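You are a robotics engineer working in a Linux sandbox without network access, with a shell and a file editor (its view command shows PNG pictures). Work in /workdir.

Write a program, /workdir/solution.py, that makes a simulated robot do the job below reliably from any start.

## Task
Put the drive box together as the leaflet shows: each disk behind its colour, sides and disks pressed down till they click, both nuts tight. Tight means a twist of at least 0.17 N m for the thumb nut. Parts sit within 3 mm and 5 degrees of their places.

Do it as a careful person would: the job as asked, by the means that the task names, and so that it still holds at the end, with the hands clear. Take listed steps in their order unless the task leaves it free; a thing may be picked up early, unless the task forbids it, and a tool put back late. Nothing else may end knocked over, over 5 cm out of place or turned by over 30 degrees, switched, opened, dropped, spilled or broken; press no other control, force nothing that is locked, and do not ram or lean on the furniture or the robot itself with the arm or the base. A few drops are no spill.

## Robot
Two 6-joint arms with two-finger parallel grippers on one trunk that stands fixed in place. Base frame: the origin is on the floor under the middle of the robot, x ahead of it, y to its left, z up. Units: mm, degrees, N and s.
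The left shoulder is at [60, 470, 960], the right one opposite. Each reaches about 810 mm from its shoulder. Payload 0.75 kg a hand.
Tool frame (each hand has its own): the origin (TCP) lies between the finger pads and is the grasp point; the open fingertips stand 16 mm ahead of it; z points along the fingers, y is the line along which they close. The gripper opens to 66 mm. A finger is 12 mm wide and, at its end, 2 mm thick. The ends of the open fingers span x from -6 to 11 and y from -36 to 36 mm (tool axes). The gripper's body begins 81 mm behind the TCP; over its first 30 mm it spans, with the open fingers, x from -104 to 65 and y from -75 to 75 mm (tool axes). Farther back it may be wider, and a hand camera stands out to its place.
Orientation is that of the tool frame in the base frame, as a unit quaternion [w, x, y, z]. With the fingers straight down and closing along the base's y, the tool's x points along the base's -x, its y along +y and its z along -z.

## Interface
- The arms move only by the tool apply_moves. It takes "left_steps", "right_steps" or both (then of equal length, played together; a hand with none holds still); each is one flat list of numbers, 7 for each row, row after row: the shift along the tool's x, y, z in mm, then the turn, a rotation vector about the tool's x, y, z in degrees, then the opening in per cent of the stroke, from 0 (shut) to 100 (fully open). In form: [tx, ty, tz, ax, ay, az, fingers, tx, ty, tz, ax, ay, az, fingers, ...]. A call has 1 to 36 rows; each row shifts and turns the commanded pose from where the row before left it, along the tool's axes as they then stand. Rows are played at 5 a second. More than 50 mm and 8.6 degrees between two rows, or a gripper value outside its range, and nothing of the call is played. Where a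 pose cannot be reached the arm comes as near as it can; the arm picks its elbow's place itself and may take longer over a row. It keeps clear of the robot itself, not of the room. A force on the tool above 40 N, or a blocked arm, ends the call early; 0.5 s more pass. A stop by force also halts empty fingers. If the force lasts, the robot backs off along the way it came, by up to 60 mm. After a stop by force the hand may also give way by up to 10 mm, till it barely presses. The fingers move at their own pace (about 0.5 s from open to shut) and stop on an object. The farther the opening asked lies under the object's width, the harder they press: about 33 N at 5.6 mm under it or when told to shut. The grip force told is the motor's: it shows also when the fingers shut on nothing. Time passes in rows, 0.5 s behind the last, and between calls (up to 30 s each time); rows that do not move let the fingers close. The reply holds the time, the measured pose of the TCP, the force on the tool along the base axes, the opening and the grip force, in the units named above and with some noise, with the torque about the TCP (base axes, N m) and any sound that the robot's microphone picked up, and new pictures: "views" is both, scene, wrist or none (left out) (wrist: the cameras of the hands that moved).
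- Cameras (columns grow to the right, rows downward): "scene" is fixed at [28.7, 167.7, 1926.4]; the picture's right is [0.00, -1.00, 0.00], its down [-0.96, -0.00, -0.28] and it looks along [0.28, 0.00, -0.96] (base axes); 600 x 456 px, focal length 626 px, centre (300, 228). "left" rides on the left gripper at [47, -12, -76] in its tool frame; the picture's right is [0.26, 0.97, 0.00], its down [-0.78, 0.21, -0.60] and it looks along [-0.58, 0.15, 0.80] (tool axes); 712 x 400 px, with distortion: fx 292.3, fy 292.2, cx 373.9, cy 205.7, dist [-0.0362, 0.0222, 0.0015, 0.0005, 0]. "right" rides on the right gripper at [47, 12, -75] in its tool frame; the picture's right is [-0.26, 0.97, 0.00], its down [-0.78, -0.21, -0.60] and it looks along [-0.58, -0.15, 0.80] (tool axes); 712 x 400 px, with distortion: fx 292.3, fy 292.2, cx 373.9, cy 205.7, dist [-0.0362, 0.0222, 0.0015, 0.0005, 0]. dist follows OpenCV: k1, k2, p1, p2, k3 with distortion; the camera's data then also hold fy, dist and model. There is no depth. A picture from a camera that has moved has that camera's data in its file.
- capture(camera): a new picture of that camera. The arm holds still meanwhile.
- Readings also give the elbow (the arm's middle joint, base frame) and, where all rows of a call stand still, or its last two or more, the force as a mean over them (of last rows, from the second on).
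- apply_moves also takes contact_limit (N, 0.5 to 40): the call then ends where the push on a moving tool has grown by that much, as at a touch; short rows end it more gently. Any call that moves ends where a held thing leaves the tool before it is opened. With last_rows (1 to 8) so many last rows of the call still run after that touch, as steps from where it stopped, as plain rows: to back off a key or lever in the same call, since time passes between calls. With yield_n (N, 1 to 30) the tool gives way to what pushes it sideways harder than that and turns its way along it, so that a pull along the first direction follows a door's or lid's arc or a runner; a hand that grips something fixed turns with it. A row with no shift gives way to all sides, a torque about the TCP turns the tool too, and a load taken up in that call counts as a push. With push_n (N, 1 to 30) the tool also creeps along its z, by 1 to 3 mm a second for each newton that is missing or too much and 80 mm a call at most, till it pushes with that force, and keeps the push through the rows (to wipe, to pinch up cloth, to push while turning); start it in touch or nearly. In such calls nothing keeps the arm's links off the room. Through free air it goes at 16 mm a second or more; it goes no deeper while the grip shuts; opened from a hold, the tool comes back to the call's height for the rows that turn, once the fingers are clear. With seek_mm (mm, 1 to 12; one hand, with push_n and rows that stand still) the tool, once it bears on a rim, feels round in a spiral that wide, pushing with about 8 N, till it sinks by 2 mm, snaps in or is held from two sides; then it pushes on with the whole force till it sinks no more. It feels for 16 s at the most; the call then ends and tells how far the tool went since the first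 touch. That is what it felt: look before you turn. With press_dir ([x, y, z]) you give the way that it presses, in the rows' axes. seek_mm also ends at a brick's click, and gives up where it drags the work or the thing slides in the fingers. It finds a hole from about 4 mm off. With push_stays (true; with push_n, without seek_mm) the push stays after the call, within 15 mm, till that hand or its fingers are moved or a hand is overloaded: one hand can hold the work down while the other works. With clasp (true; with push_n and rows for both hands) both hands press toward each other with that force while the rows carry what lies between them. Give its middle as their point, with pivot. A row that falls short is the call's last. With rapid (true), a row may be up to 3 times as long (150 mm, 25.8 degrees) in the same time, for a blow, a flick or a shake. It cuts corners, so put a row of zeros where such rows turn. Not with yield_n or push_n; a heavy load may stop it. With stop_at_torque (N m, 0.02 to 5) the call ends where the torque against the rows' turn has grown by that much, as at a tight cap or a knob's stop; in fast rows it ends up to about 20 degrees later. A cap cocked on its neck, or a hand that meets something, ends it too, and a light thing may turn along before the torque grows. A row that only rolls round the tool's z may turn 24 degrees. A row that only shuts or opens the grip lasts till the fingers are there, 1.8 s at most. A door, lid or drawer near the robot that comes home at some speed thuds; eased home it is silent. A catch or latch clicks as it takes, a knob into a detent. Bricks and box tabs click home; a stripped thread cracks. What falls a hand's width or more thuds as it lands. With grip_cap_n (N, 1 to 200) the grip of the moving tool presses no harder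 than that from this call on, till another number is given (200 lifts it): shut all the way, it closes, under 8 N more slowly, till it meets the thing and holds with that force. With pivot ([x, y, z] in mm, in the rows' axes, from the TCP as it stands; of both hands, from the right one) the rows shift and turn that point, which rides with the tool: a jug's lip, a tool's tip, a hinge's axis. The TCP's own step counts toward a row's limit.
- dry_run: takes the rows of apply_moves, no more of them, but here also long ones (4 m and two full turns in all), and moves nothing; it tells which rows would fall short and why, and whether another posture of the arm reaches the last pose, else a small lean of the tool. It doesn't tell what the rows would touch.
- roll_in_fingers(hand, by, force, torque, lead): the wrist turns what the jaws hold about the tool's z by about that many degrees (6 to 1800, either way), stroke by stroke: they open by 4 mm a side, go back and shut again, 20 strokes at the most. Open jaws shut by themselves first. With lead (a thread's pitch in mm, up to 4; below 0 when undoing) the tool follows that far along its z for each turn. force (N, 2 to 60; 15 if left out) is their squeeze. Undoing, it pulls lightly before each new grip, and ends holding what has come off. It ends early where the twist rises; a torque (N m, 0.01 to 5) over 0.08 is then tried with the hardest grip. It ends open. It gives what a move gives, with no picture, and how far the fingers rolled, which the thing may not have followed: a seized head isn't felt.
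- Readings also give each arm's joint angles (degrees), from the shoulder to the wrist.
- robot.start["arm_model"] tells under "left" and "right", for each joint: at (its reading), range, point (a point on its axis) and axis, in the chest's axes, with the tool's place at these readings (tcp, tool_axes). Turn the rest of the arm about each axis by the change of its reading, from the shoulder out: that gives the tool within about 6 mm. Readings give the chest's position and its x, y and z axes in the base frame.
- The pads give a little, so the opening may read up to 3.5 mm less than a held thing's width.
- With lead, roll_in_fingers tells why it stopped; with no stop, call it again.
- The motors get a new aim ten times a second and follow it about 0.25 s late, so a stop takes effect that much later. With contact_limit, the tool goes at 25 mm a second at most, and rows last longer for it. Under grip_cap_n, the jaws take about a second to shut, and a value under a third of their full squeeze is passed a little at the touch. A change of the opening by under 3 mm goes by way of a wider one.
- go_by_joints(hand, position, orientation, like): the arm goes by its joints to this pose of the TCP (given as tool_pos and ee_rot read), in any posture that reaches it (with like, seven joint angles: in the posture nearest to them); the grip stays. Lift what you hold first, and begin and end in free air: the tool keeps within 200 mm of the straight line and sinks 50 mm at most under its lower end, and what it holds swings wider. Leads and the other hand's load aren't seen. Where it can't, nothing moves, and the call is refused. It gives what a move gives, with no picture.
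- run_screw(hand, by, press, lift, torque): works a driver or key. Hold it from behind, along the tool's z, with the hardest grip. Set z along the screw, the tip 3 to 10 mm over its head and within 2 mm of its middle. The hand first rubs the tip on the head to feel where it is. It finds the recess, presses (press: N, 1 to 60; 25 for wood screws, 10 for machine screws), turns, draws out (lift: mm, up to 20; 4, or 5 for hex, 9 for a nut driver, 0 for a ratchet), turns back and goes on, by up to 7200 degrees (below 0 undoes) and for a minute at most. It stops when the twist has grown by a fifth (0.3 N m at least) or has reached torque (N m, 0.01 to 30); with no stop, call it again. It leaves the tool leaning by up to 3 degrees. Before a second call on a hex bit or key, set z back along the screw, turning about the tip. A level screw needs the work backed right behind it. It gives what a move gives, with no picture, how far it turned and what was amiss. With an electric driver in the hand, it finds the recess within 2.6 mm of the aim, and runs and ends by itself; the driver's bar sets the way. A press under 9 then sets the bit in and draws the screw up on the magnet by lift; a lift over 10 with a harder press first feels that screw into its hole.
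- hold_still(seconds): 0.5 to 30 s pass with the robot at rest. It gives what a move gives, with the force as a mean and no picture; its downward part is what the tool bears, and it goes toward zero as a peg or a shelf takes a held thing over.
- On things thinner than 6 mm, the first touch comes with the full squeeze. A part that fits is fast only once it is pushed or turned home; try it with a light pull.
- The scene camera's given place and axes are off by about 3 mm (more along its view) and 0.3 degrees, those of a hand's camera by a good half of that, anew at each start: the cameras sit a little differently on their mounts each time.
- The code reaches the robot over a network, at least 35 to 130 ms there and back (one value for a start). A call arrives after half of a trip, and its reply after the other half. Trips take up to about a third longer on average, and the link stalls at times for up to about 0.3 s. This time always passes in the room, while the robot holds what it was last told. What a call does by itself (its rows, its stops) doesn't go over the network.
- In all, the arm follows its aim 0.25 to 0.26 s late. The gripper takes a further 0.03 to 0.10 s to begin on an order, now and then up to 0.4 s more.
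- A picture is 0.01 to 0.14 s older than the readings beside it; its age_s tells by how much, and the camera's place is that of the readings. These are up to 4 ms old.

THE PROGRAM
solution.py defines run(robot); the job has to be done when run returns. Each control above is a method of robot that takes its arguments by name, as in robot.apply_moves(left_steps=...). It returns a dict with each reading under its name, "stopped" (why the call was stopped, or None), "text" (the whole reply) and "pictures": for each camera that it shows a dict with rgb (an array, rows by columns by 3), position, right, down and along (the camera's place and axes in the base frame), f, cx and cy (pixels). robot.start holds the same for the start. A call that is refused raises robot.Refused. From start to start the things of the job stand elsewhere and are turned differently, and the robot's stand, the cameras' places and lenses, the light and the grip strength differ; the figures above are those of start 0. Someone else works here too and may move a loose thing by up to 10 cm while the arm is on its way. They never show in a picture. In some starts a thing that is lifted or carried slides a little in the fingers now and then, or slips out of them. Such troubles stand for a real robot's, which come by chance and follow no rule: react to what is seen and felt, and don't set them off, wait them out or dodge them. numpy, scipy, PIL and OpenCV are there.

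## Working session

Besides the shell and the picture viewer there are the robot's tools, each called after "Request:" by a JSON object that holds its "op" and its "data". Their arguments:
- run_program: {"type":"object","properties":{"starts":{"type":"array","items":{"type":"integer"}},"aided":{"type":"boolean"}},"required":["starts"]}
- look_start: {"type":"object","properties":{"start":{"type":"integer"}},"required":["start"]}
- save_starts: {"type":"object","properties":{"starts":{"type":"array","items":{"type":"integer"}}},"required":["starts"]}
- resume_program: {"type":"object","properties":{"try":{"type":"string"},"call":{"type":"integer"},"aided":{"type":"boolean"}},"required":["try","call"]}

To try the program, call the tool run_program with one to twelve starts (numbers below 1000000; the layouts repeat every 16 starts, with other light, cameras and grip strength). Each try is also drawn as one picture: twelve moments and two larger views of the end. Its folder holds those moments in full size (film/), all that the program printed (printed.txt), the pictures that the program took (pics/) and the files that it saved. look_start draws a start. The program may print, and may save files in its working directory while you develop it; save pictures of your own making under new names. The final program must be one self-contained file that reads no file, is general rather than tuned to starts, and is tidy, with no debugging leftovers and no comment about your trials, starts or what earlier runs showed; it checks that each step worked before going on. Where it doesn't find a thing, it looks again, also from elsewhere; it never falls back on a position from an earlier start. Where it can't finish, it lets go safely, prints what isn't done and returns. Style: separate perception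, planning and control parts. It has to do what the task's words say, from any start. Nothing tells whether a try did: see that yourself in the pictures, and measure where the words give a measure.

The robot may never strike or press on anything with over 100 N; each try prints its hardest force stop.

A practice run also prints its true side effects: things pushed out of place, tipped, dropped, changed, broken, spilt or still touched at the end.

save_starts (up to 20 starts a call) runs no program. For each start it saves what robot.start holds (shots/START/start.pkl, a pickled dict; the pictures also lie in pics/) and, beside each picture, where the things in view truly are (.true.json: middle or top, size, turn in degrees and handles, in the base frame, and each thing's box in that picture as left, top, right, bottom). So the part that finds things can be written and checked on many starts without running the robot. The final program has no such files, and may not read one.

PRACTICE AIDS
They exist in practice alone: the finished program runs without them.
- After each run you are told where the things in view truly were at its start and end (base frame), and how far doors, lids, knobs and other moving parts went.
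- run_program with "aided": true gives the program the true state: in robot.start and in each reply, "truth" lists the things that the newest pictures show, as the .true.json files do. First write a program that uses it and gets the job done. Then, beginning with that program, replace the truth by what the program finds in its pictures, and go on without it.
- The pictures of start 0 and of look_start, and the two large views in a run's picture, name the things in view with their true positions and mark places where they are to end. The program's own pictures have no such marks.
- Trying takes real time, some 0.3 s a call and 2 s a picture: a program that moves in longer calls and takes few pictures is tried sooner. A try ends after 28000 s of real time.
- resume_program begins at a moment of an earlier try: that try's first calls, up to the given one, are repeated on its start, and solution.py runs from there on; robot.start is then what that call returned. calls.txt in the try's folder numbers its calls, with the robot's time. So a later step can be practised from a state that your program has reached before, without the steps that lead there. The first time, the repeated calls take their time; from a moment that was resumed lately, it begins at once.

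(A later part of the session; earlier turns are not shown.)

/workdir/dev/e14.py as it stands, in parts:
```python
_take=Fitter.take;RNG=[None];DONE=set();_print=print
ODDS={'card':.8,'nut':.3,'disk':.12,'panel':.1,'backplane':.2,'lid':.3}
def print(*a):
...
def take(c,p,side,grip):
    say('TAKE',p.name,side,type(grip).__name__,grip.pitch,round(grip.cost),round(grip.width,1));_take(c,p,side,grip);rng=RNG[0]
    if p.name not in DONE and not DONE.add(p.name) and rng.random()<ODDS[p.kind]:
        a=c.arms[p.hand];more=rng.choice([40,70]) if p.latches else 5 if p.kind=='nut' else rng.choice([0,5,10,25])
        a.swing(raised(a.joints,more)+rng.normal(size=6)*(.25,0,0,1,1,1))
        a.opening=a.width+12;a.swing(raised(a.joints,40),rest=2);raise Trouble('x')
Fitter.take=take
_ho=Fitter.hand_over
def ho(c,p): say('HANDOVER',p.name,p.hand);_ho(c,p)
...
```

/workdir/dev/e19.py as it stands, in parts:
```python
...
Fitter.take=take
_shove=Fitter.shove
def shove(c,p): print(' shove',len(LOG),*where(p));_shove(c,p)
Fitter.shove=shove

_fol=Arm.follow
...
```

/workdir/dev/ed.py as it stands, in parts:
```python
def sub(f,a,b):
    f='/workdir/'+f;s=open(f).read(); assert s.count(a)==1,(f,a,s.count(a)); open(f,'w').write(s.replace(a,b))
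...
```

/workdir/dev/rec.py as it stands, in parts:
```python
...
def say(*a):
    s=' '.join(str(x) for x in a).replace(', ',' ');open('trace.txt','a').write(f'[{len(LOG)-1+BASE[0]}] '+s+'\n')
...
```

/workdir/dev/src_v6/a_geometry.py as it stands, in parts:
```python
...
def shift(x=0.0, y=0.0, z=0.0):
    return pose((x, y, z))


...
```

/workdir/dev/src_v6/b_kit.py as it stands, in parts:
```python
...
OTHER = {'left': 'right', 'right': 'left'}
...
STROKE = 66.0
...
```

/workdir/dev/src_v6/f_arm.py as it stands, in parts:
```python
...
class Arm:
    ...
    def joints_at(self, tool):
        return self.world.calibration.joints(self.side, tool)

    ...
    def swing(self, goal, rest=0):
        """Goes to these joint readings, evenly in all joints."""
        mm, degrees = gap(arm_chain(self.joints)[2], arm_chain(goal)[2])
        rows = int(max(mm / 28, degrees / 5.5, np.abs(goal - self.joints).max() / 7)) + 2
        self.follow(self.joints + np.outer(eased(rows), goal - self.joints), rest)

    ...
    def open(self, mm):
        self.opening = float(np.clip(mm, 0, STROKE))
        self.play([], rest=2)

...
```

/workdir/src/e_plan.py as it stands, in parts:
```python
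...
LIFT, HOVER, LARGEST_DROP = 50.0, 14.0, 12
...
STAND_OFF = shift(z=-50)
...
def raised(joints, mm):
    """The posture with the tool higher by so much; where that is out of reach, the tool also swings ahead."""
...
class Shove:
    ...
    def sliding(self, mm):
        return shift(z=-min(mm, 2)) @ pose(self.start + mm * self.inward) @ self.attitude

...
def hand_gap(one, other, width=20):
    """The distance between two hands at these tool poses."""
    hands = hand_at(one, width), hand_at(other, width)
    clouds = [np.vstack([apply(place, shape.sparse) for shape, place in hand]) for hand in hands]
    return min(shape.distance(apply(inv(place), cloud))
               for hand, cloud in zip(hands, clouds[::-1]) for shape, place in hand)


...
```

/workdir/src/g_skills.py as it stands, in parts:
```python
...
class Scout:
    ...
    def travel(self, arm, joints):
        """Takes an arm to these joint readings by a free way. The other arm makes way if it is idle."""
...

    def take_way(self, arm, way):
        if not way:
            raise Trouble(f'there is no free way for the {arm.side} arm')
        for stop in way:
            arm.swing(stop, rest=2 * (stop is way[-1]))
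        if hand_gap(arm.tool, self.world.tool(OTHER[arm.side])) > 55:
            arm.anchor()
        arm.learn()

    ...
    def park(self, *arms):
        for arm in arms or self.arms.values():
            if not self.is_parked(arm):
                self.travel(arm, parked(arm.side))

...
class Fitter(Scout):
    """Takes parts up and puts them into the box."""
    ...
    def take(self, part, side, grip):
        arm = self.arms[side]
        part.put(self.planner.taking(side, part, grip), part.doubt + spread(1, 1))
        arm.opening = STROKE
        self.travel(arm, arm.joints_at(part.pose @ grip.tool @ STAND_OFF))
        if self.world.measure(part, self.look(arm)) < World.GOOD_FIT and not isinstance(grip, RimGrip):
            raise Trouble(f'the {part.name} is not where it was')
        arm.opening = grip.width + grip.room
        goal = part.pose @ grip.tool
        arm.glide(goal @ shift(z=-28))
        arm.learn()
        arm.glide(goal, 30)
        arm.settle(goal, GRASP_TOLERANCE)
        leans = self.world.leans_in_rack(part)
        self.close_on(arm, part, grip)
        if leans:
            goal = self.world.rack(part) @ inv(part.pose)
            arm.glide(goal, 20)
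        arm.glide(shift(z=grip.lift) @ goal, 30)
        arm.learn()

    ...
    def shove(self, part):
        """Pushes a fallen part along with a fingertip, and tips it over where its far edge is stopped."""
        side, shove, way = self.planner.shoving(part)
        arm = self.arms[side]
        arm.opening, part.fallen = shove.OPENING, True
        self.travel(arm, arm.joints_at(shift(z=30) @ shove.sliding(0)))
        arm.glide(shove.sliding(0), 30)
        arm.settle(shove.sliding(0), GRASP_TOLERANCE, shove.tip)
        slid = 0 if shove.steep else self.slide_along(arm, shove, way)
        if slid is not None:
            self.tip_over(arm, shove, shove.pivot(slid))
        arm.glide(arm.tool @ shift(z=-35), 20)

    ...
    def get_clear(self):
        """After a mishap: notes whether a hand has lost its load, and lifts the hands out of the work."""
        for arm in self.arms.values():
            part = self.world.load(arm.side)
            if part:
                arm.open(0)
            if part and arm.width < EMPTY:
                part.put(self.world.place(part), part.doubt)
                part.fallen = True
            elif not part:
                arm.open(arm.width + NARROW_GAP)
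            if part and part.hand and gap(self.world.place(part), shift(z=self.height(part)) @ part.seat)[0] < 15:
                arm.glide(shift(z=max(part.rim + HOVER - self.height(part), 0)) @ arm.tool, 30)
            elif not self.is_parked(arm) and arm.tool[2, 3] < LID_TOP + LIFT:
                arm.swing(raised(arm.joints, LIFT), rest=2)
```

```bash
cd /workdir; python3 - <<'E'
exec(open('/workdir/dev/ed.py').read())
f='src/g_skills.py'
sub(f,'''    def take_way(self, arm, way):''','''    def approach(self, arm, tool):
        """Takes a hand to where it begins to work on a part, once the other hand is well away from there."""
        other = self.arms[OTHER[arm.side]]
        if hand_gap(tool, other.tool, STROKE) < 59:
            self.park(other)
        self.travel(arm, arm.joints_at(tool))

    def take_way(self, arm, way):''')
sub(f,"self.travel(arm, arm.joints_at(part.pose @ grip.tool @ STAND_OFF))","self.approach(arm, part.pose @ grip.tool @ STAND_OFF)")
sub(f,"self.travel(arm, arm.joints_at(shift(z=30) @ shove.sliding(0)))","self.approach(arm, shift(z=30) @ shove.sliding(0))")
sub(f,"""                arm.swing(raised(arm.joints, LIFT), rest=2)""","""                with contextlib.suppress(Trouble):
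                    arm.swing(raised(arm.joints, LIFT), rest=2)""")
f='dev/e14.py'
sub(f,"ODDS={'card':.8,'nut':.3,'disk':.12,'panel':.1,'backplane':.2,'lid':.3}","ODDS={'card':.45,'nut':.1,'disk':.45,'panel':.15,'backplane':.1,'lid':.1}")
sub(f,"more=rng.choice([40,70]) if p.latches else 5","more=rng.choice([-5,0,5]) if p.latches else 5")
sub(f,"_ho=Fitter.hand_over","_shove=Fitter.shove\ndef shove(c,p): say('SHOVE',p.name);_shove(c,p)\nFitter.shove=shove\n_ho=Fitter.hand_over")
E
sh dev/mk.sh e14; python3 t2.py 0 5 | tail -3; cp -r src dev/src_v7
```

```text
The right nut has borne a twist read as 0.30 N m.
right nut left 32 110.0
451 741.0 62
```

Request:
{"op": "run_program", "data": {"starts": [616,617,618,619,620,621,622,625,629,630], "aided": true}}

```text
start 616: the program ran to its end; ended at 1442 s after 677 calls; force stops 0; side effects: none; picture: runs/042_start616/film.png
truly, at the start (base frame, mm): backplane board middle [400.0, 175.0, 764.0], turned -90.0 degrees; fan cassette middle [480.0, -111.0, 802.0], turned -90.0 degrees; dust filter middle [480.0, -51.0, 802.0], turned -90.0 degrees; controller card middle [480.0, 3.0, 802.0], turned -90.0 degrees; drive box lid middle [522.0, 543.0, 760.0], turned -75.0 degrees; front side panel middle [515.0, 377.0, 807.0], turned 0.0 degrees; rear side panel middle [515.0, 328.0, 807.0], turned 0.0 degrees; red disk drive middle [600.0, -69.0, 805.0], turned -90.0 degrees; yellow disk drive middle [600.0, 15.0, 805.0], turned -90.0 degrees; green disk drive middle [600.0, -111.0, 805.0], turned -90.0 degrees; blue disk drive middle [600.0, -27.0, 805.0], turned -90.0 degrees; thumb nut middle [390.0, 0.0, 760.0], turned -90.0 degrees; thumb nut middle [383.0, -84.0, 760.0], turned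 16.0 degrees; drive box base middle [520.0, 175.0, 821.0], turned -90.0 degrees; blue job board middle [505.0, 175.0, 762.0], turned -90.0 degrees
truly, at the end (base frame, mm): backplane board middle [520.0, 183.0, 770.0], turned -90.0 degrees; fan cassette middle [480.0, -111.0, 802.0], turned -90.0 degrees; dust filter middle [480.0, -51.0, 802.0], turned -90.0 degrees; controller card middle [480.0, 2.0, 802.0], turned -90.0 degrees; drive box lid middle [522.0, 543.0, 760.0], turned -75.0 degrees; front side panel middle [485.0, 175.0, 821.0], turned -90.0 degrees; rear side panel middle [555.0, 175.0, 821.0], turned -90.0 degrees; red disk drive middle [520.0, 229.0, 822.0], turned -90.0 degrees; yellow disk drive middle [520.0, 203.0, 822.0], turned -90.0 degrees; green disk drive middle [599.0, -172.0, 755.0], turned 90.0 degrees; blue disk drive middle [600.0, -27.0, 805.0], turned -90.0 degrees; thumb nut middle [390.0, 0.0, 760.0], turned -90.0 degrees; thumb nut middle [383.0, -84.0, 760.0], turned 16.0 degrees
yellow disk, try 1: x
green disk, try 1: x
green disk, try 2: the green disk could not be taken as it lay, and had to be shoved
Stopped: the green disk could not be put in.

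start 617: the program ran to its end; ended at 1713 s after 902 calls; force stops 0; side effects: none; picture: runs/042_start617/film.png
truly, at the start (base frame, mm): backplane board middle [350.0, 175.0, 764.0], turned -90.0 degrees; fan cassette middle [430.0, -111.0, 802.0], turned -90.0 degrees; dust filter middle [430.0, -51.0, 802.0], turned -90.0 degrees; controller card middle [430.0, 3.0, 802.0], turned -90.0 degrees; drive box lid middle [434.0, 545.0, 759.0], turned -20.0 degrees; front side panel middle [465.0, 377.0, 807.0], turned 0.0 degrees; rear side panel middle [465.0, 328.0, 807.0], turned 0.0 degrees; red disk drive middle [550.0, -69.0, 805.0], turned -90.0 degrees; yellow disk drive middle [550.0, 15.0, 805.0], turned -90.0 degrees; green disk drive middle [550.0, -111.0, 805.0], turned -90.0 degrees; blue disk drive middle [550.0, -27.0, 805.0], turned -90.0 degrees; thumb nut middle [340.0, 0.0, 760.0], turned -90.0 degrees; thumb nut middle [354.0, -66.0, 760.0], turned 29.0 degrees; drive box base middle [470.0, 175.0, 821.0], turned -90.0 degrees; blue job board middle [455.0, 175.0, 762.0], turned -90.0 degrees; drive box leaflet middle [747.0, 146.0, 873.0], turned -91.0 degrees
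truly, at the end (base frame, mm): drive box lid middle [469.0, 174.0, 887.0], turned -91.0 degrees; front side panel middle [433.0, 175.0, 821.0], turned -91.0 degrees; thumb nut middle [468.0, 74.0, 887.0], turned -126.0 degrees; thumb nut middle [469.0, 274.0, 887.0], turned -27.0 degrees
red disk, try 1: x
red disk, try 2: the right arm was stopped: stopped in row 5 (right hand): the held thing left the tool; the commanded pose is now
blue disk, try 1: x
controller, try 1: x
right nut, try 1: the right nut is not where it was
The drive box is put together.

start 618: the program ran to its end; ended at 1755 s after 890 calls; force stops 0; side effects: none; picture: runs/042_start618/film.png
truly, at the start (base frame, mm): backplane board middle [350.0, 125.0, 764.0], turned -90.0 degrees; fan cassette middle [430.0, -161.0, 802.0], turned -90.0 degrees; dust filter middle [430.0, -101.0, 802.0], turned -90.0 degrees; controller card middle [430.0, -47.0, 802.0], turned -90.0 degrees; drive box lid middle [482.0, 490.0, 760.0], turned -127.0 degrees; front side panel middle [465.0, 327.0, 807.0], turned 0.0 degrees; rear side panel middle [465.0, 278.0, 807.0], turned 0.0 degrees; red disk drive middle [550.0, -119.0, 805.0], turned -90.0 degrees; yellow disk drive middle [550.0, -35.0, 805.0], turned -90.0 degrees; green disk drive middle [550.0, -161.0, 805.0], turned -90.0 degrees; blue disk drive middle [550.0, -77.0, 805.0], turned -90.0 degrees; thumb nut middle [340.0, -50.0, 760.0], turned -90.0 degrees; thumb nut middle [324.0, -134.0, 760.0], turned 146.0 degrees; drive box base middle [470.0, 125.0, 821.0], turned -90.0 degrees; blue job board middle [455.0, 125.0, 762.0], turned -90.0 degrees
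truly, at the end (base frame, mm): fan cassette middle [462.0, 46.0, 824.0], turned -92.0 degrees; drive box lid middle [465.0, 122.0, 887.0], turned 88.0 degrees; front side panel middle [429.0, 124.0, 821.0], turned -92.0 degrees; rear side panel middle [499.0, 122.0, 821.0], turned -92.0 degrees; thumb nut middle [468.0, 223.0, 887.0], turned -21.0 degrees; thumb nut middle [461.0, 23.0, 887.0], turned 149.0 degrees
green disk, try 1: x
blue disk, try 1: x
filter, try 1: x
The drive box is put together.

start 619: the program ran to its end; ended at 542 s after 289 calls; force stops 0; side effects: none; picture: runs/042_start619/film.png
truly, at the start (base frame, mm): backplane board middle [250.0, 125.0, 764.0], turned -90.0 degrees; fan cassette middle [330.0, -161.0, 802.0], turned -90.0 degrees; dust filter middle [330.0, -101.0, 802.0], turned -90.0 degrees; controller card middle [330.0, -47.0, 802.0], turned -90.0 degrees; drive box lid middle [301.0, 470.0, 762.0], turned -9.0 degrees; front side panel middle [365.0, 327.0, 807.0], turned 0.0 degrees; rear side panel middle [365.0, 278.0, 807.0], turned 0.0 degrees; red disk drive middle [450.0, -119.0, 805.0], turned -90.0 degrees; yellow disk drive middle [450.0, -35.0, 805.0], turned -90.0 degrees; green disk drive middle [450.0, -161.0, 805.0], turned -90.0 degrees; blue disk drive middle [450.0, -77.0, 805.0], turned -90.0 degrees; thumb nut middle [249.0, -66.0, 760.0], turned 61.0 degrees; thumb nut middle [240.0, -120.0, 760.0], turned -90.0 degrees; drive box base middle [370.0, 125.0, 821.0], turned -90.0 degrees; blue job board middle [355.0, 125.0, 762.0], turned -90.0 degrees; drive box leaflet middle [657.0, 76.0, 873.0], turned -94.0 degrees
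truly, at the end (base frame, mm): backplane board middle [370.0, 133.0, 770.0], turned -90.0 degrees; fan cassette middle [330.0, -161.0, 802.0], turned -90.0 degrees; dust filter middle [330.0, -101.0, 802.0], turned -90.0 degrees; controller card middle [330.0, -48.0, 802.0], turned -90.0 degrees; drive box lid middle [295.0, 472.0, 761.0], turned -9.0 degrees; front side panel middle [365.0, 327.0, 807.0], turned 0.0 degrees; rear side panel middle [369.0, 278.0, 822.0], turned 0.0 degrees; red disk drive middle [450.0, -119.0, 805.0], turned -90.0 degrees; yellow disk drive middle [450.0, -35.0, 805.0], turned -90.0 degrees; green disk drive middle [450.0, -161.0, 805.0], turned -90.0 degrees; blue disk drive middle [450.0, -77.0, 805.0], turned -90.0 degrees; thumb nut middle [249.0, -66.0, 760.0], turned 61.0 degrees; thumb nut middle [240.0, -120.0, 760.0], turned -90.0 degrees; blue staff t-shirt middle [577.0, -365.0, 784.0], its own corners (two of the hem, then the upper outer ends) [[483.0, -373.0, 743.0], [587.0, -347.0, 742.0], [496.0, -494.0, 752.0], [508.0, -306.0, 741.0]], the middle of its top edge [687.0, -397.0, 745.0], 12% lying open
rear panel, try 1: x
rear panel, try 2: the left arm was stopped: stopped in row 12 (left hand): the held thing left the tool; the commanded pose is no
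rear panel, try 3: the fingers missed the rear panel
rear panel, try 4: the left arm was stopped: out of reach
Stopped: the rear panel could not be put in.

start 620: the program ran to its end; ended at 1540 s after 801 calls; force stops 0; side effects: none; picture: runs/042_start620/film.png
truly, at the start (base frame, mm): backplane board middle [300.0, 225.0, 764.0], turned -90.0 degrees; fan cassette middle [380.0, -61.0, 802.0], turned -90.0 degrees; dust filter middle [380.0, -1.0, 802.0], turned -90.0 degrees; controller card middle [380.0, 53.0, 802.0], turned -90.0 degrees; drive box lid middle [440.0, 558.0, 762.0], turned 16.0 degrees; front side panel middle [415.0, 427.0, 807.0], turned 0.0 degrees; rear side panel middle [415.0, 378.0, 807.0], turned 0.0 degrees; red disk drive middle [500.0, -19.0, 805.0], turned -90.0 degrees; yellow disk drive middle [500.0, 65.0, 805.0], turned -90.0 degrees; green disk drive middle [500.0, -61.0, 805.0], turned -90.0 degrees; blue disk drive middle [500.0, 23.0, 805.0], turned -90.0 degrees; thumb nut middle [290.0, 50.0, 760.0], turned -90.0 degrees; thumb nut middle [290.0, -20.0, 760.0], turned -90.0 degrees; drive box base middle [420.0, 225.0, 821.0], turned -90.0 degrees; blue job board middle [405.0, 225.0, 762.0], turned -90.0 degrees; blue staff t-shirt middle [627.0, -266.0, 784.0], its own corners (two of the hem, then the upper outer ends) [[533.0, -273.0, 743.0], [637.0, -247.0, 742.0], [546.0, -394.0, 752.0], [558.0, -206.0, 741.0]], the middle of its top edge [737.0, -297.0, 745.0], 12% lying open
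truly, at the end (base frame, mm): fan cassette middle [419.0, 149.0, 824.0], turned -90.0 degrees; drive box lid middle [419.0, 225.0, 887.0], turned -90.0 degrees; front side panel middle [384.0, 225.0, 821.0], turned -90.0 degrees; rear side panel middle [454.0, 225.0, 821.0], turned -90.0 degrees; thumb nut middle [419.0, 325.0, 887.0], turned -81.0 degrees; thumb nut middle [419.0, 125.0, 887.0], turned -106.0 degrees; drive box base middle [419.0, 225.0, 821.0], turned -90.0 degrees; blue job board middle [405.0, 225.0, 762.0], turned -90.0 degrees
controller, try 1: x
filter, try 1: x
The drive box is put together.

start 621: the program ran to its end; ended at 1719 s after 897 calls; force stops 0; side effects: none; picture: runs/042_start621/film.png
truly, at the start (base frame, mm): backplane board middle [350.0, 225.0, 764.0], turned -90.0 degrees; fan cassette middle [430.0, -61.0, 802.0], turned -90.0 degrees; dust filter middle [430.0, -1.0, 802.0], turned -90.0 degrees; controller card middle [430.0, 53.0, 802.0], turned -90.0 degrees; drive box lid middle [455.0, 590.0, 760.0], turned 56.0 degrees; front side panel middle [465.0, 427.0, 807.0], turned 0.0 degrees; rear side panel middle [465.0, 378.0, 807.0], turned 0.0 degrees; red disk drive middle [550.0, -19.0, 805.0], turned -90.0 degrees; yellow disk drive middle [550.0, 65.0, 805.0], turned -90.0 degrees; green disk drive middle [550.0, -61.0, 805.0], turned -90.0 degrees; blue disk drive middle [550.0, 23.0, 805.0], turned -90.0 degrees; thumb nut middle [325.0, 66.0, 760.0], turned 6.0 degrees; thumb nut middle [340.0, -20.0, 760.0], turned -90.0 degrees; drive box base middle [470.0, 225.0, 821.0], turned -90.0 degrees; blue job board middle [455.0, 225.0, 762.0], turned -90.0 degrees
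truly, at the end (base frame, mm): fan cassette middle [470.0, 148.0, 824.0], turned -90.0 degrees; drive box lid middle [471.0, 224.0, 887.0], turned -90.0 degrees; front side panel middle [435.0, 225.0, 821.0], turned -90.0 degrees; rear side panel middle [505.0, 225.0, 821.0], turned -90.0 degrees; thumb nut middle [470.0, 125.0, 887.0], turned -12.0 degrees; thumb nut middle [470.0, 325.0, 887.0], turned -82.0 degrees; drive box base middle [470.0, 225.0, 821.0], turned -90.0 degrees; blue job board middle [455.0, 225.0, 762.0], turned -90.0 degrees
green disk, try 1: x
blue disk, try 1: x
filter, try 1: x
fan, try 1: x
The drive box is put together.

start 622: the program ran to its end; ended at 2192 s after 1124 calls; force stops 0; side effects: none; picture: runs/042_start622/film.png
truly, at the start (base frame, mm): backplane board middle [350.0, 125.0, 764.0], turned -90.0 degrees; fan cassette middle [430.0, -161.0, 802.0], turned -90.0 degrees; dust filter middle [430.0, -101.0, 802.0], turned -90.0 degrees; controller card middle [430.0, -47.0, 802.0], turned -90.0 degrees; drive box lid middle [529.0, 469.0, 762.0], turned 156.0 degrees; front side panel middle [465.0, 327.0, 807.0], turned 0.0 degrees; rear side panel middle [465.0, 278.0, 807.0], turned 0.0 degrees; red disk drive middle [550.0, -119.0, 805.0], turned -90.0 degrees; yellow disk drive middle [550.0, -35.0, 805.0], turned -90.0 degrees; green disk drive middle [550.0, -161.0, 805.0], turned -90.0 degrees; blue disk drive middle [550.0, -77.0, 805.0], turned -90.0 degrees; thumb nut middle [340.0, -50.0, 760.0], turned -90.0 degrees; thumb nut middle [340.0, -120.0, 760.0], turned -90.0 degrees; drive box base middle [470.0, 125.0, 821.0], turned -90.0 degrees; blue job board middle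 [455.0, 125.0, 762.0], turned -90.0 degrees
truly, at the end (base frame, mm): fan cassette middle [466.0, 48.0, 824.0], turned 89.0 degrees; drive box lid middle [468.0, 123.0, 887.0], turned 89.0 degrees; front side panel middle [432.0, 124.0, 821.0], turned -91.0 degrees; rear side panel middle [502.0, 123.0, 821.0], turned -91.0 degrees; thumb nut middle [469.0, 223.0, 887.0], turned -152.0 degrees; thumb nut middle [465.0, 23.0, 887.0], turned -31.0 degrees
yellow disk, try 1: x
green disk, try 1: x
filter, try 1: x
fan, try 1: x
fan, try 2: the right arm was stopped: stopped in row 4 (right hand): the held thing left the tool; the commanded pose is now the 
fan, try 3: the fan could not be taken as it lay, and had to be shoved
right nut, try 1: x
The drive box is put together.

start 625: the program ran to its end; ended at 1738 s after 876 calls; force stops 0; side effects: none; picture: runs/042_start625/film.png
truly, at the start (base frame, mm): backplane board middle [300.0, 125.0, 764.0], turned -90.0 degrees; fan cassette middle [380.0, -161.0, 802.0], turned -90.0 degrees; dust filter middle [380.0, -101.0, 802.0], turned -90.0 degrees; controller card middle [380.0, -47.0, 802.0], turned -90.0 degrees; drive box lid middle [498.0, 421.0, 762.0], turned 14.0 degrees; front side panel middle [415.0, 327.0, 807.0], turned 0.0 degrees; rear side panel middle [415.0, 278.0, 807.0], turned 0.0 degrees; red disk drive middle [500.0, -119.0, 805.0], turned -90.0 degrees; yellow disk drive middle [500.0, -35.0, 805.0], turned -90.0 degrees; green disk drive middle [500.0, -161.0, 805.0], turned -90.0 degrees; blue disk drive middle [500.0, -77.0, 805.0], turned -90.0 degrees; thumb nut middle [290.0, -50.0, 760.0], turned -90.0 degrees; thumb nut middle [290.0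, -120.0, 760.0], turned -90.0 degrees; drive box base middle [420.0, 125.0, 821.0], turned -90.0 degrees; blue job board middle [405.0, 125.0, 762.0], turned -90.0 degrees; blue staff t-shirt middle [627.0, -365.0, 784.0], its own corners (two of the hem, then the upper outer ends) [[533.0, -373.0, 743.0], [637.0, -347.0, 742.0], [546.0, -494.0, 752.0], [558.0, -306.0, 741.0]], the middle of its top edge [737.0, -397.0, 745.0], 12% lying open
truly, at the end (base frame, mm): fan cassette middle [420.0, 49.0, 824.0], turned -90.0 degrees; drive box lid middle [421.0, 125.0, 887.0], turned -90.0 degrees; front side panel middle [385.0, 125.0, 821.0], turned -90.0 degrees; rear side panel middle [455.0, 125.0, 821.0], turned -90.0 degrees; thumb nut middle [421.0, 25.0, 887.0], turned 101.0 degrees; thumb nut middle [420.0, 225.0, 887.0], turned -93.0 degrees; blue staff t-shirt middle [627.0, -365.0, 784.0], its own corners (two of the hem, then the upper outer ends) [[533.0, -373.0, 743.0], [637.0, -347.0, 742.0], [546.0, -494.0, 752.0], [558.0, -306.0, 741.0]], the middle of its top edge [737.0, -397.0, 745.0], 12% lying open
red disk, try 1: x
right nut, try 1: x
The drive box is put together.

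start 629: the program ran to its end; ended at 2236 s after 1206 calls; force stops 0; side effects: none; picture: runs/042_start629/film.png
truly, at the start (base frame, mm): backplane board middle [400.0, 125.0, 764.0], turned -90.0 degrees; fan cassette middle [480.0, -161.0, 802.0], turned -90.0 degrees; dust filter middle [480.0, -101.0, 802.0], turned -90.0 degrees; controller card middle [480.0, -47.0, 802.0], turned -90.0 degrees; drive box lid middle [536.0, 484.0, 761.0], turned 57.0 degrees; front side panel middle [515.0, 327.0, 807.0], turned 0.0 degrees; rear side panel middle [515.0, 278.0, 807.0], turned 0.0 degrees; red disk drive middle [600.0, -119.0, 805.0], turned -90.0 degrees; yellow disk drive middle [600.0, -35.0, 805.0], turned -90.0 degrees; green disk drive middle [600.0, -161.0, 805.0], turned -90.0 degrees; blue disk drive middle [600.0, -77.0, 805.0], turned -90.0 degrees; thumb nut middle [390.0, -50.0, 760.0], turned -90.0 degrees; thumb nut middle [406.0, -117.0, 760.0], turned -175.0 degrees; drive box base middle [520.0, 125.0, 821.0], turned -90.0 degrees; blue job board middle [505.0, 125.0, 762.0], turned -90.0 degrees
truly, at the end (base frame, mm): fan cassette middle [514.0, 46.0, 824.0], turned -92.0 degrees; controller card middle [514.0, 70.0, 824.0], turned -92.0 degrees; drive box lid middle [516.0, 122.0, 887.0], turned -91.0 degrees; front side panel middle [480.0, 123.0, 821.0], turned -92.0 degrees; rear side panel middle [551.0, 121.0, 821.0], turned -92.0 degrees; thumb nut middle [513.0, 22.0, 887.0], turned -130.0 degrees; thumb nut middle [518.0, 222.0, 887.0], turned 154.0 degrees
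rear panel, try 1: x
red disk, try 1: x
yellow disk, try 1: the right arm was stopped: stopped in row 10 (right hand): the held thing left the tool; the commanded pose is
green disk, try 1: x
controller, try 1: x
fan, try 1: x
right nut, try 1: the right nut lies so that no hand can take it
The drive box is put together.

start 630: the program ran to its end; ended at 523 s after 252 calls; force stops 0; side effects: none; picture: runs/042_start630/film.png
truly, at the start (base frame, mm): backplane board middle [300.0, 125.0, 764.0], turned -90.0 degrees; fan cassette middle [380.0, -161.0, 802.0], turned -90.0 degrees; dust filter middle [380.0, -101.0, 802.0], turned -90.0 degrees; controller card middle [380.0, -47.0, 802.0], turned -90.0 degrees; drive box lid middle [419.0, 505.0, 759.0], turned -56.0 degrees; front side panel middle [415.0, 327.0, 807.0], turned 0.0 degrees; rear side panel middle [415.0, 278.0, 807.0], turned 0.0 degrees; red disk drive middle [500.0, -119.0, 805.0], turned -90.0 degrees; yellow disk drive middle [500.0, -35.0, 805.0], turned -90.0 degrees; green disk drive middle [500.0, -161.0, 805.0], turned -90.0 degrees; blue disk drive middle [500.0, -77.0, 805.0], turned -90.0 degrees; thumb nut middle [310.0, -65.0, 760.0], turned -179.0 degrees; thumb nut middle [312.0, -109.0, 760.0], turned -88.0 degrees; drive box base middle [420.0, 125.0, 821.0], turned -90.0 degrees; blue job board middle [405.0, 125.0, 762.0], turned -90.0 degrees; drive box leaflet middle [711.0, 28.0, 873.0], turned -84.0 degrees
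truly, at the end (base frame, mm): backplane board middle [433.0, 136.0, 770.0], turned -97.0 degrees; fan cassette middle [380.0, -161.0, 802.0], turned -90.0 degrees; dust filter middle [380.0, -101.0, 802.0], turned -90.0 degrees; controller card middle [380.0, -48.0, 802.0], turned -90.0 degrees; drive box lid middle [420.0, 507.0, 759.0], turned -53.0 degrees; front side panel middle [397.0, 133.0, 821.0], turned -97.0 degrees; rear side panel middle [466.0, 125.0, 821.0], turned -97.0 degrees; red disk drive middle [500.0, -119.0, 805.0], turned -90.0 degrees; yellow disk drive middle [500.0, -35.0, 805.0], turned -90.0 degrees; green disk drive middle [500.0, -161.0, 805.0], turned -90.0 degrees; blue disk drive middle [500.0, -77.0, 805.0], turned -90.0 degrees; thumb nut middle [310.0, -65.0, 760.0], turned -179.0 degrees; thumb nut middle [312.0, -109.0, 760.0], turned -88.0 degrees; blue staff t-shirt middle [627.0, -366.0, 784.0], its own corners (two of the hem, then the upper outer ends) [[533.0, -373.0, 743.0], [637.0, -347.0, 742.0], [546.0, -494.0, 752.0], [558.0, -306.0, 741.0]], the middle of its top edge [737.0, -397.0, 745.0], 12% lying open
front panel, try 1: x
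front panel, try 2: the fingers missed the front panel
Stopped: the colours cannot be told apart.
```

```bash
cd /workdir; awk '/TAKE rear/{f=1} f' runs/042_start619/trace.txt | grep -v " see " | awk '!/ mv / || /F \[.*([0-9][0-9]).*\] Mz/ || /g 2[0-9]/' | head -48 | cut -c1-165
```

```text
[65] TAKE rear panel left Grip 0 15 7.2
[70] measure rear panel l 70 0.84 350 step [-2.1 -0.2 -0.4 -0.0 0.5 0.1] off [-41.9 152.9 -14.4 -0.4 0.3 90.1] ([-0.1 1.7 0.4] 0)
[76] TROUBLE rear panel try 1: x
[77]  mv l [-41.6 149.5 80.8 -0.9 0.8 91.9] w 0.0 F [2 0 -4] Mz 0.02 tw 0.02 g 24.0
[84] measure rear panel l 84 0.4 212 step [0.0 0.0 0.0 0.0 0.0 0.0] off [-42.1 155.0 -14.0 0.0 0.0 90.0] ([0.0 19.0 16.0] 25)
[87] measure rear panel l 87 0.33 183 step [0.0 0.0 0.0 0.0 0.0 0.0] off [-42.1 155.0 -14.0 0.0 0.0 90.0] ([0.0 19.0 16.0] 25)
[119] CHECKPOINT LOCATE rear panel [[90 92 94] [97 99 101] [106 108 110] [115 117 119]] 203.2 [369.74 126.08 752.77  -0.36]
[119] LOCATED [(0.9 [-5.0 171.0 71.0] 26) (-0.08 [104.0 110.0 5.0] 90) (-0.45 [3.0 334.0 -22.0] 57)]
[119] TAKE rear panel left RimGrip 0.0 -200 15.9
[125] measure rear panel l 125 0.82 606 step [-0.4 1.8 0.2 0.3 -0.0 0.1] off [-44.1 149.1 7.3 -19.7 20.4 88.5] ([1.6 1.1 -0.8] 25)
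[134] STOPPED stopped in row 12 (left hand): the held thing left the tool; the commanded pose is now the measured one
[134]  mv l [-40.1 187.4 56.3 2.2 2.9 104.1] w 0.0 F [1 -2 3] Mz 0.09 tw 0.03 g 22.9
[134] TROUBLE rear panel try 2: the left arm was stopped: stopped in row 12 (left hand): the held thing left the tool; the commanded pose is now the measured one
[135]  mv l [-40.2 187.4 55.9 2.3 2.9 104.0] w 0.0 F [0 -2 4] Mz 0.11 tw 0.03 g 23.1
[136]  mv l tip [-89.5 167.5 165.4] w 0.0 F [0 0 -5] Mz -0.12 tw -0.02 g 23.1
[140] measure rear panel l 140 0.54 241 step [-2.5 0.6 1.3 2.9 -3.2 3.3] off [-42.7 152.5 -12.7 4.8 -0.2 93.2] ([1.7 5.5 14.0] 11)
[143] measure rear panel l 143 0.32 212 step [0.0 0.0 0.0 0.0 0.0 0.0] off [-42.7 152.5 -12.7 4.8 -0.2 93.2] ([1.7 5.5 14.0] 11)
[167]  mv r tip [-85.7 38.3 141.5] w 65.9 F [-3 -10 0] Mz -0.01 tw 0.06 g 0.0
[170]  mv r tip [-94.4 14.2 122.2] w 65.9 F [4 12 -1] Mz 0.01 tw 0.07 g 0.1
[172]  mv r tip [-117.6 53.3 140.5] w 65.9 F [-3 -12 0] Mz -0.01 tw -0.08 g 0.1
[173] CHECKPOINT LOCATE rear panel [[146 148 150] [153 155 157] [160 162 164] [169 171 173]] 325.2 [370.2  126.   752.78  -0.33]
[173] LOCATED [(0.68 [-44.0 354.0 6.0] 88) (0.5 [-2.0 152.0 70.0] 11) (0.15 [-45.0 331.0 -36.0] 170)]
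[173] TAKE rear panel left RimGrip 0.0 -33 18.5
[174]  mv l tip [69.8 357.6 41.4] w 65.9 F [-10 0 2] Mz 0.01 tw -0.02 g 0.1
[176] measure rear panel l 176 0.21 154 step [0.0 0.0 0.0 0.0 0.0 0.0] off [-72.2 407.9 -8.0 60.4 -73.1 65.0] ([42.5 -200.6 64.3] 11)
[177]  mv l tip [56.3 362.4 25.8] w 24.1 F [11 1 -4] Mz 0.02 tw -0.06 g 0.1
[180]  mv l tip [36.5 364.5 5.7] w 0.0 F [4 0 -3] Mz -0.04 tw -0.06 g 24.5
[181] TROUBLE rear panel try 3: the fingers missed the rear panel
[205] REACH
[205] TROUBLE rear panel try 4: the left arm was stopped: out of reach
[225] REACH
[225] TROUBLE rear panel try 5: the left arm was stopped: out of reach
[229] NOTE anchor [1.1 0.6 -1.6 -0.0 0.9 0.2]
[245] REACH
[245] TROUBLE rear panel try 6: the left arm was stopped: out of reach
[265] REACH
[265] TROUBLE rear panel try 7: the left arm was stopped: out of reach
[269] NOTE anchor [1.7 0.4 -1.4 -0.1 0.5 0.3]
[285] REACH
[285] TROUBLE rear panel try 8: the left arm was stopped: out of reach
[285] TROUBLE Stopped: the rear panel could not be put in.
[285] TROUBLE Not done: rear panel front panel yellow disk blue disk red disk green disk controller filter fan lid left nut right nut
[289] NOTE anchor [1.2 0.5 -1.6 -0.0 0.9 -0.3]
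```

```bash
cd /workdir; awk '/TAKE front/{f=1} f' runs/042_start630/trace.txt | awk '!/ mv r/' | sed 's/Mz.* g / g /' | awk '!/see (left|right) 0\.[6-9]/' | head -90 | cut -c1-150
```

```text
[99] TAKE front panel left Grip 0 15 7.2
[100]  mv l tip [-18.9 201.6 181.5] w 65.9 F [7 -4 -1]  g 0.0
[101]  mv l tip [-19.4 201.9 143.4] w 65.9 F [1 0 3]  g 0.0
[103] measure front panel l 103 0.83 387 step [0.2 0.2 0.4 -0.0 0.4 -0.0] off [31.9 200.2 -13.6 -0.4 0.3 90.0] ([0.2 -0.6 -0.4] 0)
[104]  mv l tip [-20.4 202.2 119.7] w 21.1 F [0 0 2]  g 0.1
[105]  mv l tip [-19.4 202.4 91.4] w 21.1 F [0 -1 3]  g 0.1
[106]  mv l tip [-19.4 202.6 91.0] w 6.3 F [2 -1 7]  g 32.6
[107]  mv l [30.9 199.9 35.9 -0.5 0.4 89.7] w 6.3 F [1 -1 -6]  g 33.0
[108]  mv l [30.1 193.9 36.2 -0.9 0.7 89.3] w 6.3 F [1 0 -1]  g 32.9
[109]  mv l [30.4 193.1 76.6 -0.8 0.8 89.1] w 18.2 F [0 -1 -4]  g 0.1
[109] TROUBLE front panel try 1: x
[110]  mv l [30.2 192.2 77.3 -0.8 0.9 88.9] w 0.0 F [1 0 -3]  g 24.4
[115]  mv l tip [-77.4 213.7 187.0] w 65.9 F [6 -3 0]  g 0.1
[117] measure front panel l 117 0.26 297 step [0.0 0.0 0.0 0.0 0.0 0.0] off [32.1 200.0 -14.0 0.0 0.0 90.0] ([0.0 47.0 -31.0] 106)
[118]  mv l tip [-93.5 181.2 170.8] w 65.9 F [0 -1 2]  g 0.0
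[120] measure front panel l 120 0.23 230 step [0.0 0.0 0.0 0.0 0.0 0.0] off [32.1 200.0 -14.0 0.0 0.0 90.0] ([0.0 47.0 -31.0] 106)
[121]  mv l tip [-94.1 204.9 209.3] w 65.9 F [-4 2 -2]  g 0.0
[124]  mv l tip [-126.6 218.7 205.7] w 65.9 F [4 -2 0]  g 0.1
[126]  mv l tip [-79.4 238.2 209.6] w 65.9 F [-5 1 -2]  g 0.1
[128]  mv l tip [-143.1 97.4 140.7] w 65.9 F [0 -1 3]  g 0.1
[131]  mv l tip [-169.2 86.3 120.3] w 65.9 F [1 0 2]  g 0.0
[133]  mv l tip [-160.5 129.9 140.0] w 65.9 F [1 -5 -1]  g 0.0
[135]  mv l tip [-81.8 314.4 172.0] w 65.9 F [3 0 -2]  g 0.1
[138]  mv l tip [-93.2 343.9 158.4] w 65.9 F [2 -1 2]  g 0.0
[140]  mv l tip [-48.5 327.0 172.1] w 65.9 F [-3 0 0]  g 0.0
[142]  mv l tip [-112.5 400.9 262.5] w 65.9 F [0 -1 -4]  g 0.0
[145] NOTE anchor [-0.0 0.7 -1.6 0.1 0.5 -0.1]
[150] CHECKPOINT LOCATE front panel [[123 125 127] [130 132 134] [137 139 141] [146 148 150]] 251.2 [421.16 126.82 750.96   0.09]
[150] LOCATED [(1.13 [-5.0 249.0 25.0] 105) (0.23 [30.0 299.0 6.0] 92) (-0.72 [-0.0 75.0 -3.0] 90)]
[150] TAKE front panel left RimGrip 0.0 -150 23.5
[153]  mv l tip [-71.9 308.6 102.4] w 65.9 F [0 -1 3]  g 0.0
[154]  mv l tip [-108.1 247.8 56.9] w 65.9 F [1 0 2]  g 0.0
[156] measure front panel l 156 0.74 291 step [1.3 -0.1 -0.4 -0.1 -0.7 0.3] off [32.4 196.1 26.1 -79.9 80.2 61.8] ([-0.3 0.2 -0.1] 106)
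[157]  mv l tip [-96.1 251.1 39.2] w 35.0 F [-3 1 3]  g 0.1
[158]  mv l tip [-80.8 258.1 17.4] w 35.0 F [-3 2 3]  g 0.0
[159]  mv l tip [-79.5 259.5 16.6] w 0.0 F [-2 2 2]  g 25.9
[160]  mv l tip [-79.3 259.1 16.7] w 38.0 F [-1 2 2]  g 0.1
[160] TROUBLE front panel try 2: the fingers missed the front panel
[161]  mv l tip [-78.8 259.0 16.6] w 42.0 F [0 1 2]  g 0.0
[162]  mv l tip [-78.4 255.6 65.2] w 42.0 F [0 0 -4]  g 0.0
[164]  mv l tip [-78.4 251.8 142.6] w 65.9 F [0 0 -4]  g 0.1
[165]  mv l tip [-77.9 213.8 186.8] w 65.9 F [-1 -1 -3]  g 0.1
[167] measure front panel l 167 0.27 287 step [0.0 0.0 0.0 0.0 0.0 0.0] off [32.1 200.0 -14.0 0.0 0.0 90.0] ([29.0 51.0 -31.0] 105)
[168]  mv l tip [-93.3 181.3 169.1] w 65.9 F [1 -1 3]  g 0.0
[170] measure front panel l 170 0.33 266 step [0.0 0.0 0.0 0.0 0.0 0.0] off [32.1 200.0 -14.0 0.0 0.0 90.0] ([29.0 51.0 -31.0] 105)
[171]  mv l tip [-91.5 247.3 207.7] w 65.9 F [-5 2 -2]  g 0.1
[174]  mv l tip [-124.5 257.6 204.4] w 65.9 F [6 -1 0]  g 0.0
[176]  mv l tip [-81.9 281.3 209.0] w 65.9 F [-5 0 -1]  g 0.1
[178]  mv l tip [-127.4 134.2 140.5] w 65.9 F [0 1 2]  g 0.0
[181]  mv l tip [-152.1 117.9 121.3] w 65.9 F [0 0 2]  g 0.0
[183]  mv l tip [-147.9 162.7 141.1] w 65.9 F [1 -6 -2]  g 0.1
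[185]  mv l tip [-94.4 357.4 172.6] w 65.9 F [4 2 0]  g 0.0
[188]  mv l tip [-78.1 330.3 186.1] w 65.9 F [-5 -1 0]  g 0.0
[190]  mv l tip [-63.5 374.8 172.6] w 65.9 F [-4 -2 0]  g 0.0
[192]  mv l tip [-110.7 401.5 262.6] w 65.9 F [1 1 -4]  g 0.1
[201] CHECKPOINT LOCATE front panel [[173 175 177] [180 182 184] [187 189 191] [197 199 201]] 381.2 [421.46 126.51 751.12   0.17]
[201] LOCATED [(1.02 [24.0 253.0 23.0] 103) (0.24 [31.0 374.0 2.0] 85) (-0.56 [-11.0 108.0 -5.0] 49)]
[201] TAKE front panel left RimGrip 0.0 -138 23.5
[202]  mv l tip [-48.8 194.6 190.4] w 65.9 F [1 0 2]  g 0.1
[203]  mv l tip [-46.9 228.1 146.8] w 65.9 F [2 0 2]  g 0.2
[204]  mv l tip [-79.2 240.5 57.6] w 65.9 F [1 -1 1]  g 0.0
[206] measure front panel l 206 0.82 145 step [-0.9 0.2 -0.8 -0.1 -0.1 -0.4] off [66.3 200.0 25.2 -83.0 76.7 66.7] ([0.0 0.2 -0.5] 105)
[207]  mv l tip [-66.3 227.5 45.0] w 35.0 F [-2 1 5]  g 0.1
[208]  mv l tip [-49.9 212.5 28.4] w 35.0 F [-2 2 4]  g 0.1
[209]  mv l tip [-48.7 211.5 30.6] w 35.0 F [1 0 -1]  g 0.0
[210]  mv l tip [-48.5 212.1 29.9] w 35.0 F [1 0 -2]  g 0.0
[211]  mv l tip [-46.3 212.2 34.4] w 15.6 F [-4 2 6]  g 33.1
[212]  mv l [54.3 194.2 52.5 -38.4 82.3 101.3] w 6.3 F [2 1 -6]  g 33.0
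[213]  mv l [-59.8 -23.4 262.1 -16.9 -16.4 -12.8] w 6.3 F [1 0 -7]  g 32.5
[214]  mv l [0.9 -1.0 43.9 -0.2 0.1 0.2] w 6.3 F [-4 2 2]  g 32.9
[218] measure front panel r 217 0.79 312 step [2.8 -2.0 10.8 -3.3 -0.5 1.8] off [4.4 -3.2 54.7 -3.5 -0.5 1.9] ([0.2 0.8 -0.6] 4)
[218] measure front panel l 218 0.8 152 step [-0.5 0.2 -0.1 -0.1 0.6 -0.1] off [3.9 -3.0 54.5 -3.6 0.1 1.8] ([0.1 0.5 -0.4] 4)
[219]  mv l [-0.7 0.7 16.9 -0.2 0.1 -0.2] w 6.3 F [-5 2 2]  g 33.2
[221] measure front panel r 220 0.75 307 step [-0.2 -1.0 -0.1 -0.3 -0.0 -0.1] off [-0.9 -0.2 16.8 -0.4 -0.0 -0.4] ([-0.0 1.8 -0.8] 1)
[221] measure front panel l 221 0.79 151 step [-0.0 0.3 -0.2 -0.0 0.2 0.0] off [-0.9 0.1 16.6 -0.4 0.1 -0.4] ([0.8 1.5 -0.6] 1)
[222]  mv l [0.7 0.9 10.4 -0.2 -0.1 0.0] w 6.3 F [1 1 2]  g 33.0
[223]  mv l [0.0 0.4 9.8 -0.1 -0.2 -0.1] w 6.3 F [2 0 -1]  g 32.8
[224]  mv l [0.4 -1.0 1.3 -0.1 -0.1 -0.1] w 6.3 F [-5 2 5]  g 32.8
[225]  mv l [0.3 -1.0 1.2 -0.1 -0.1 -0.1] w 6.3 F [0 -1 1]  g 32.8
[226] SOUND snap
[226]  mv l [0.5 -1.1 -0.1 0.1 -0.3 0.1] w 6.3 F [-3 2 9]  g 32.9
[227]  mv l [0.4 -1.1 -0.3 0.2 0.0 0.0] w 6.3 F [-2 0 2]  g 32.8
[228]  mv l [-1.1 -1.3 -0.1 0.1 0.1 -0.3] w 11.2 F [-2 1 2]  g 0.1
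[229]  mv l tip [-35.0 81.4 69.5] w 11.2 F [2 -1 -6]  g 0.0
[230]  mv l tip [-36.0 83.2 74.2] w 64.6 F [-2 4 2]  g 0.2
[231] see left 0.0 [0.0 0.0 0.0]
[231] measure front panel l 231 0.2 282 step [0.0 0.0 0.0 0.0 0.0 0.0] off [0.0 0.0 0.0 0.0 0.0 0.0] ([0.1 0.0 13.0] 10)
[233] see right 0.0 [0.0 0.0 0.0]
[233] measure front panel r 233 0.22 277 step [0.0 0.0 0.0 0.0 0.0 0.0] off [0.0 0.0 0.0 0.0 0.0 0.0] ([0.1 0.0 13.0] 10)
[233] CHECKPOINT front panel in 472.8 [421.02 126.38 751.28   0.19]
```

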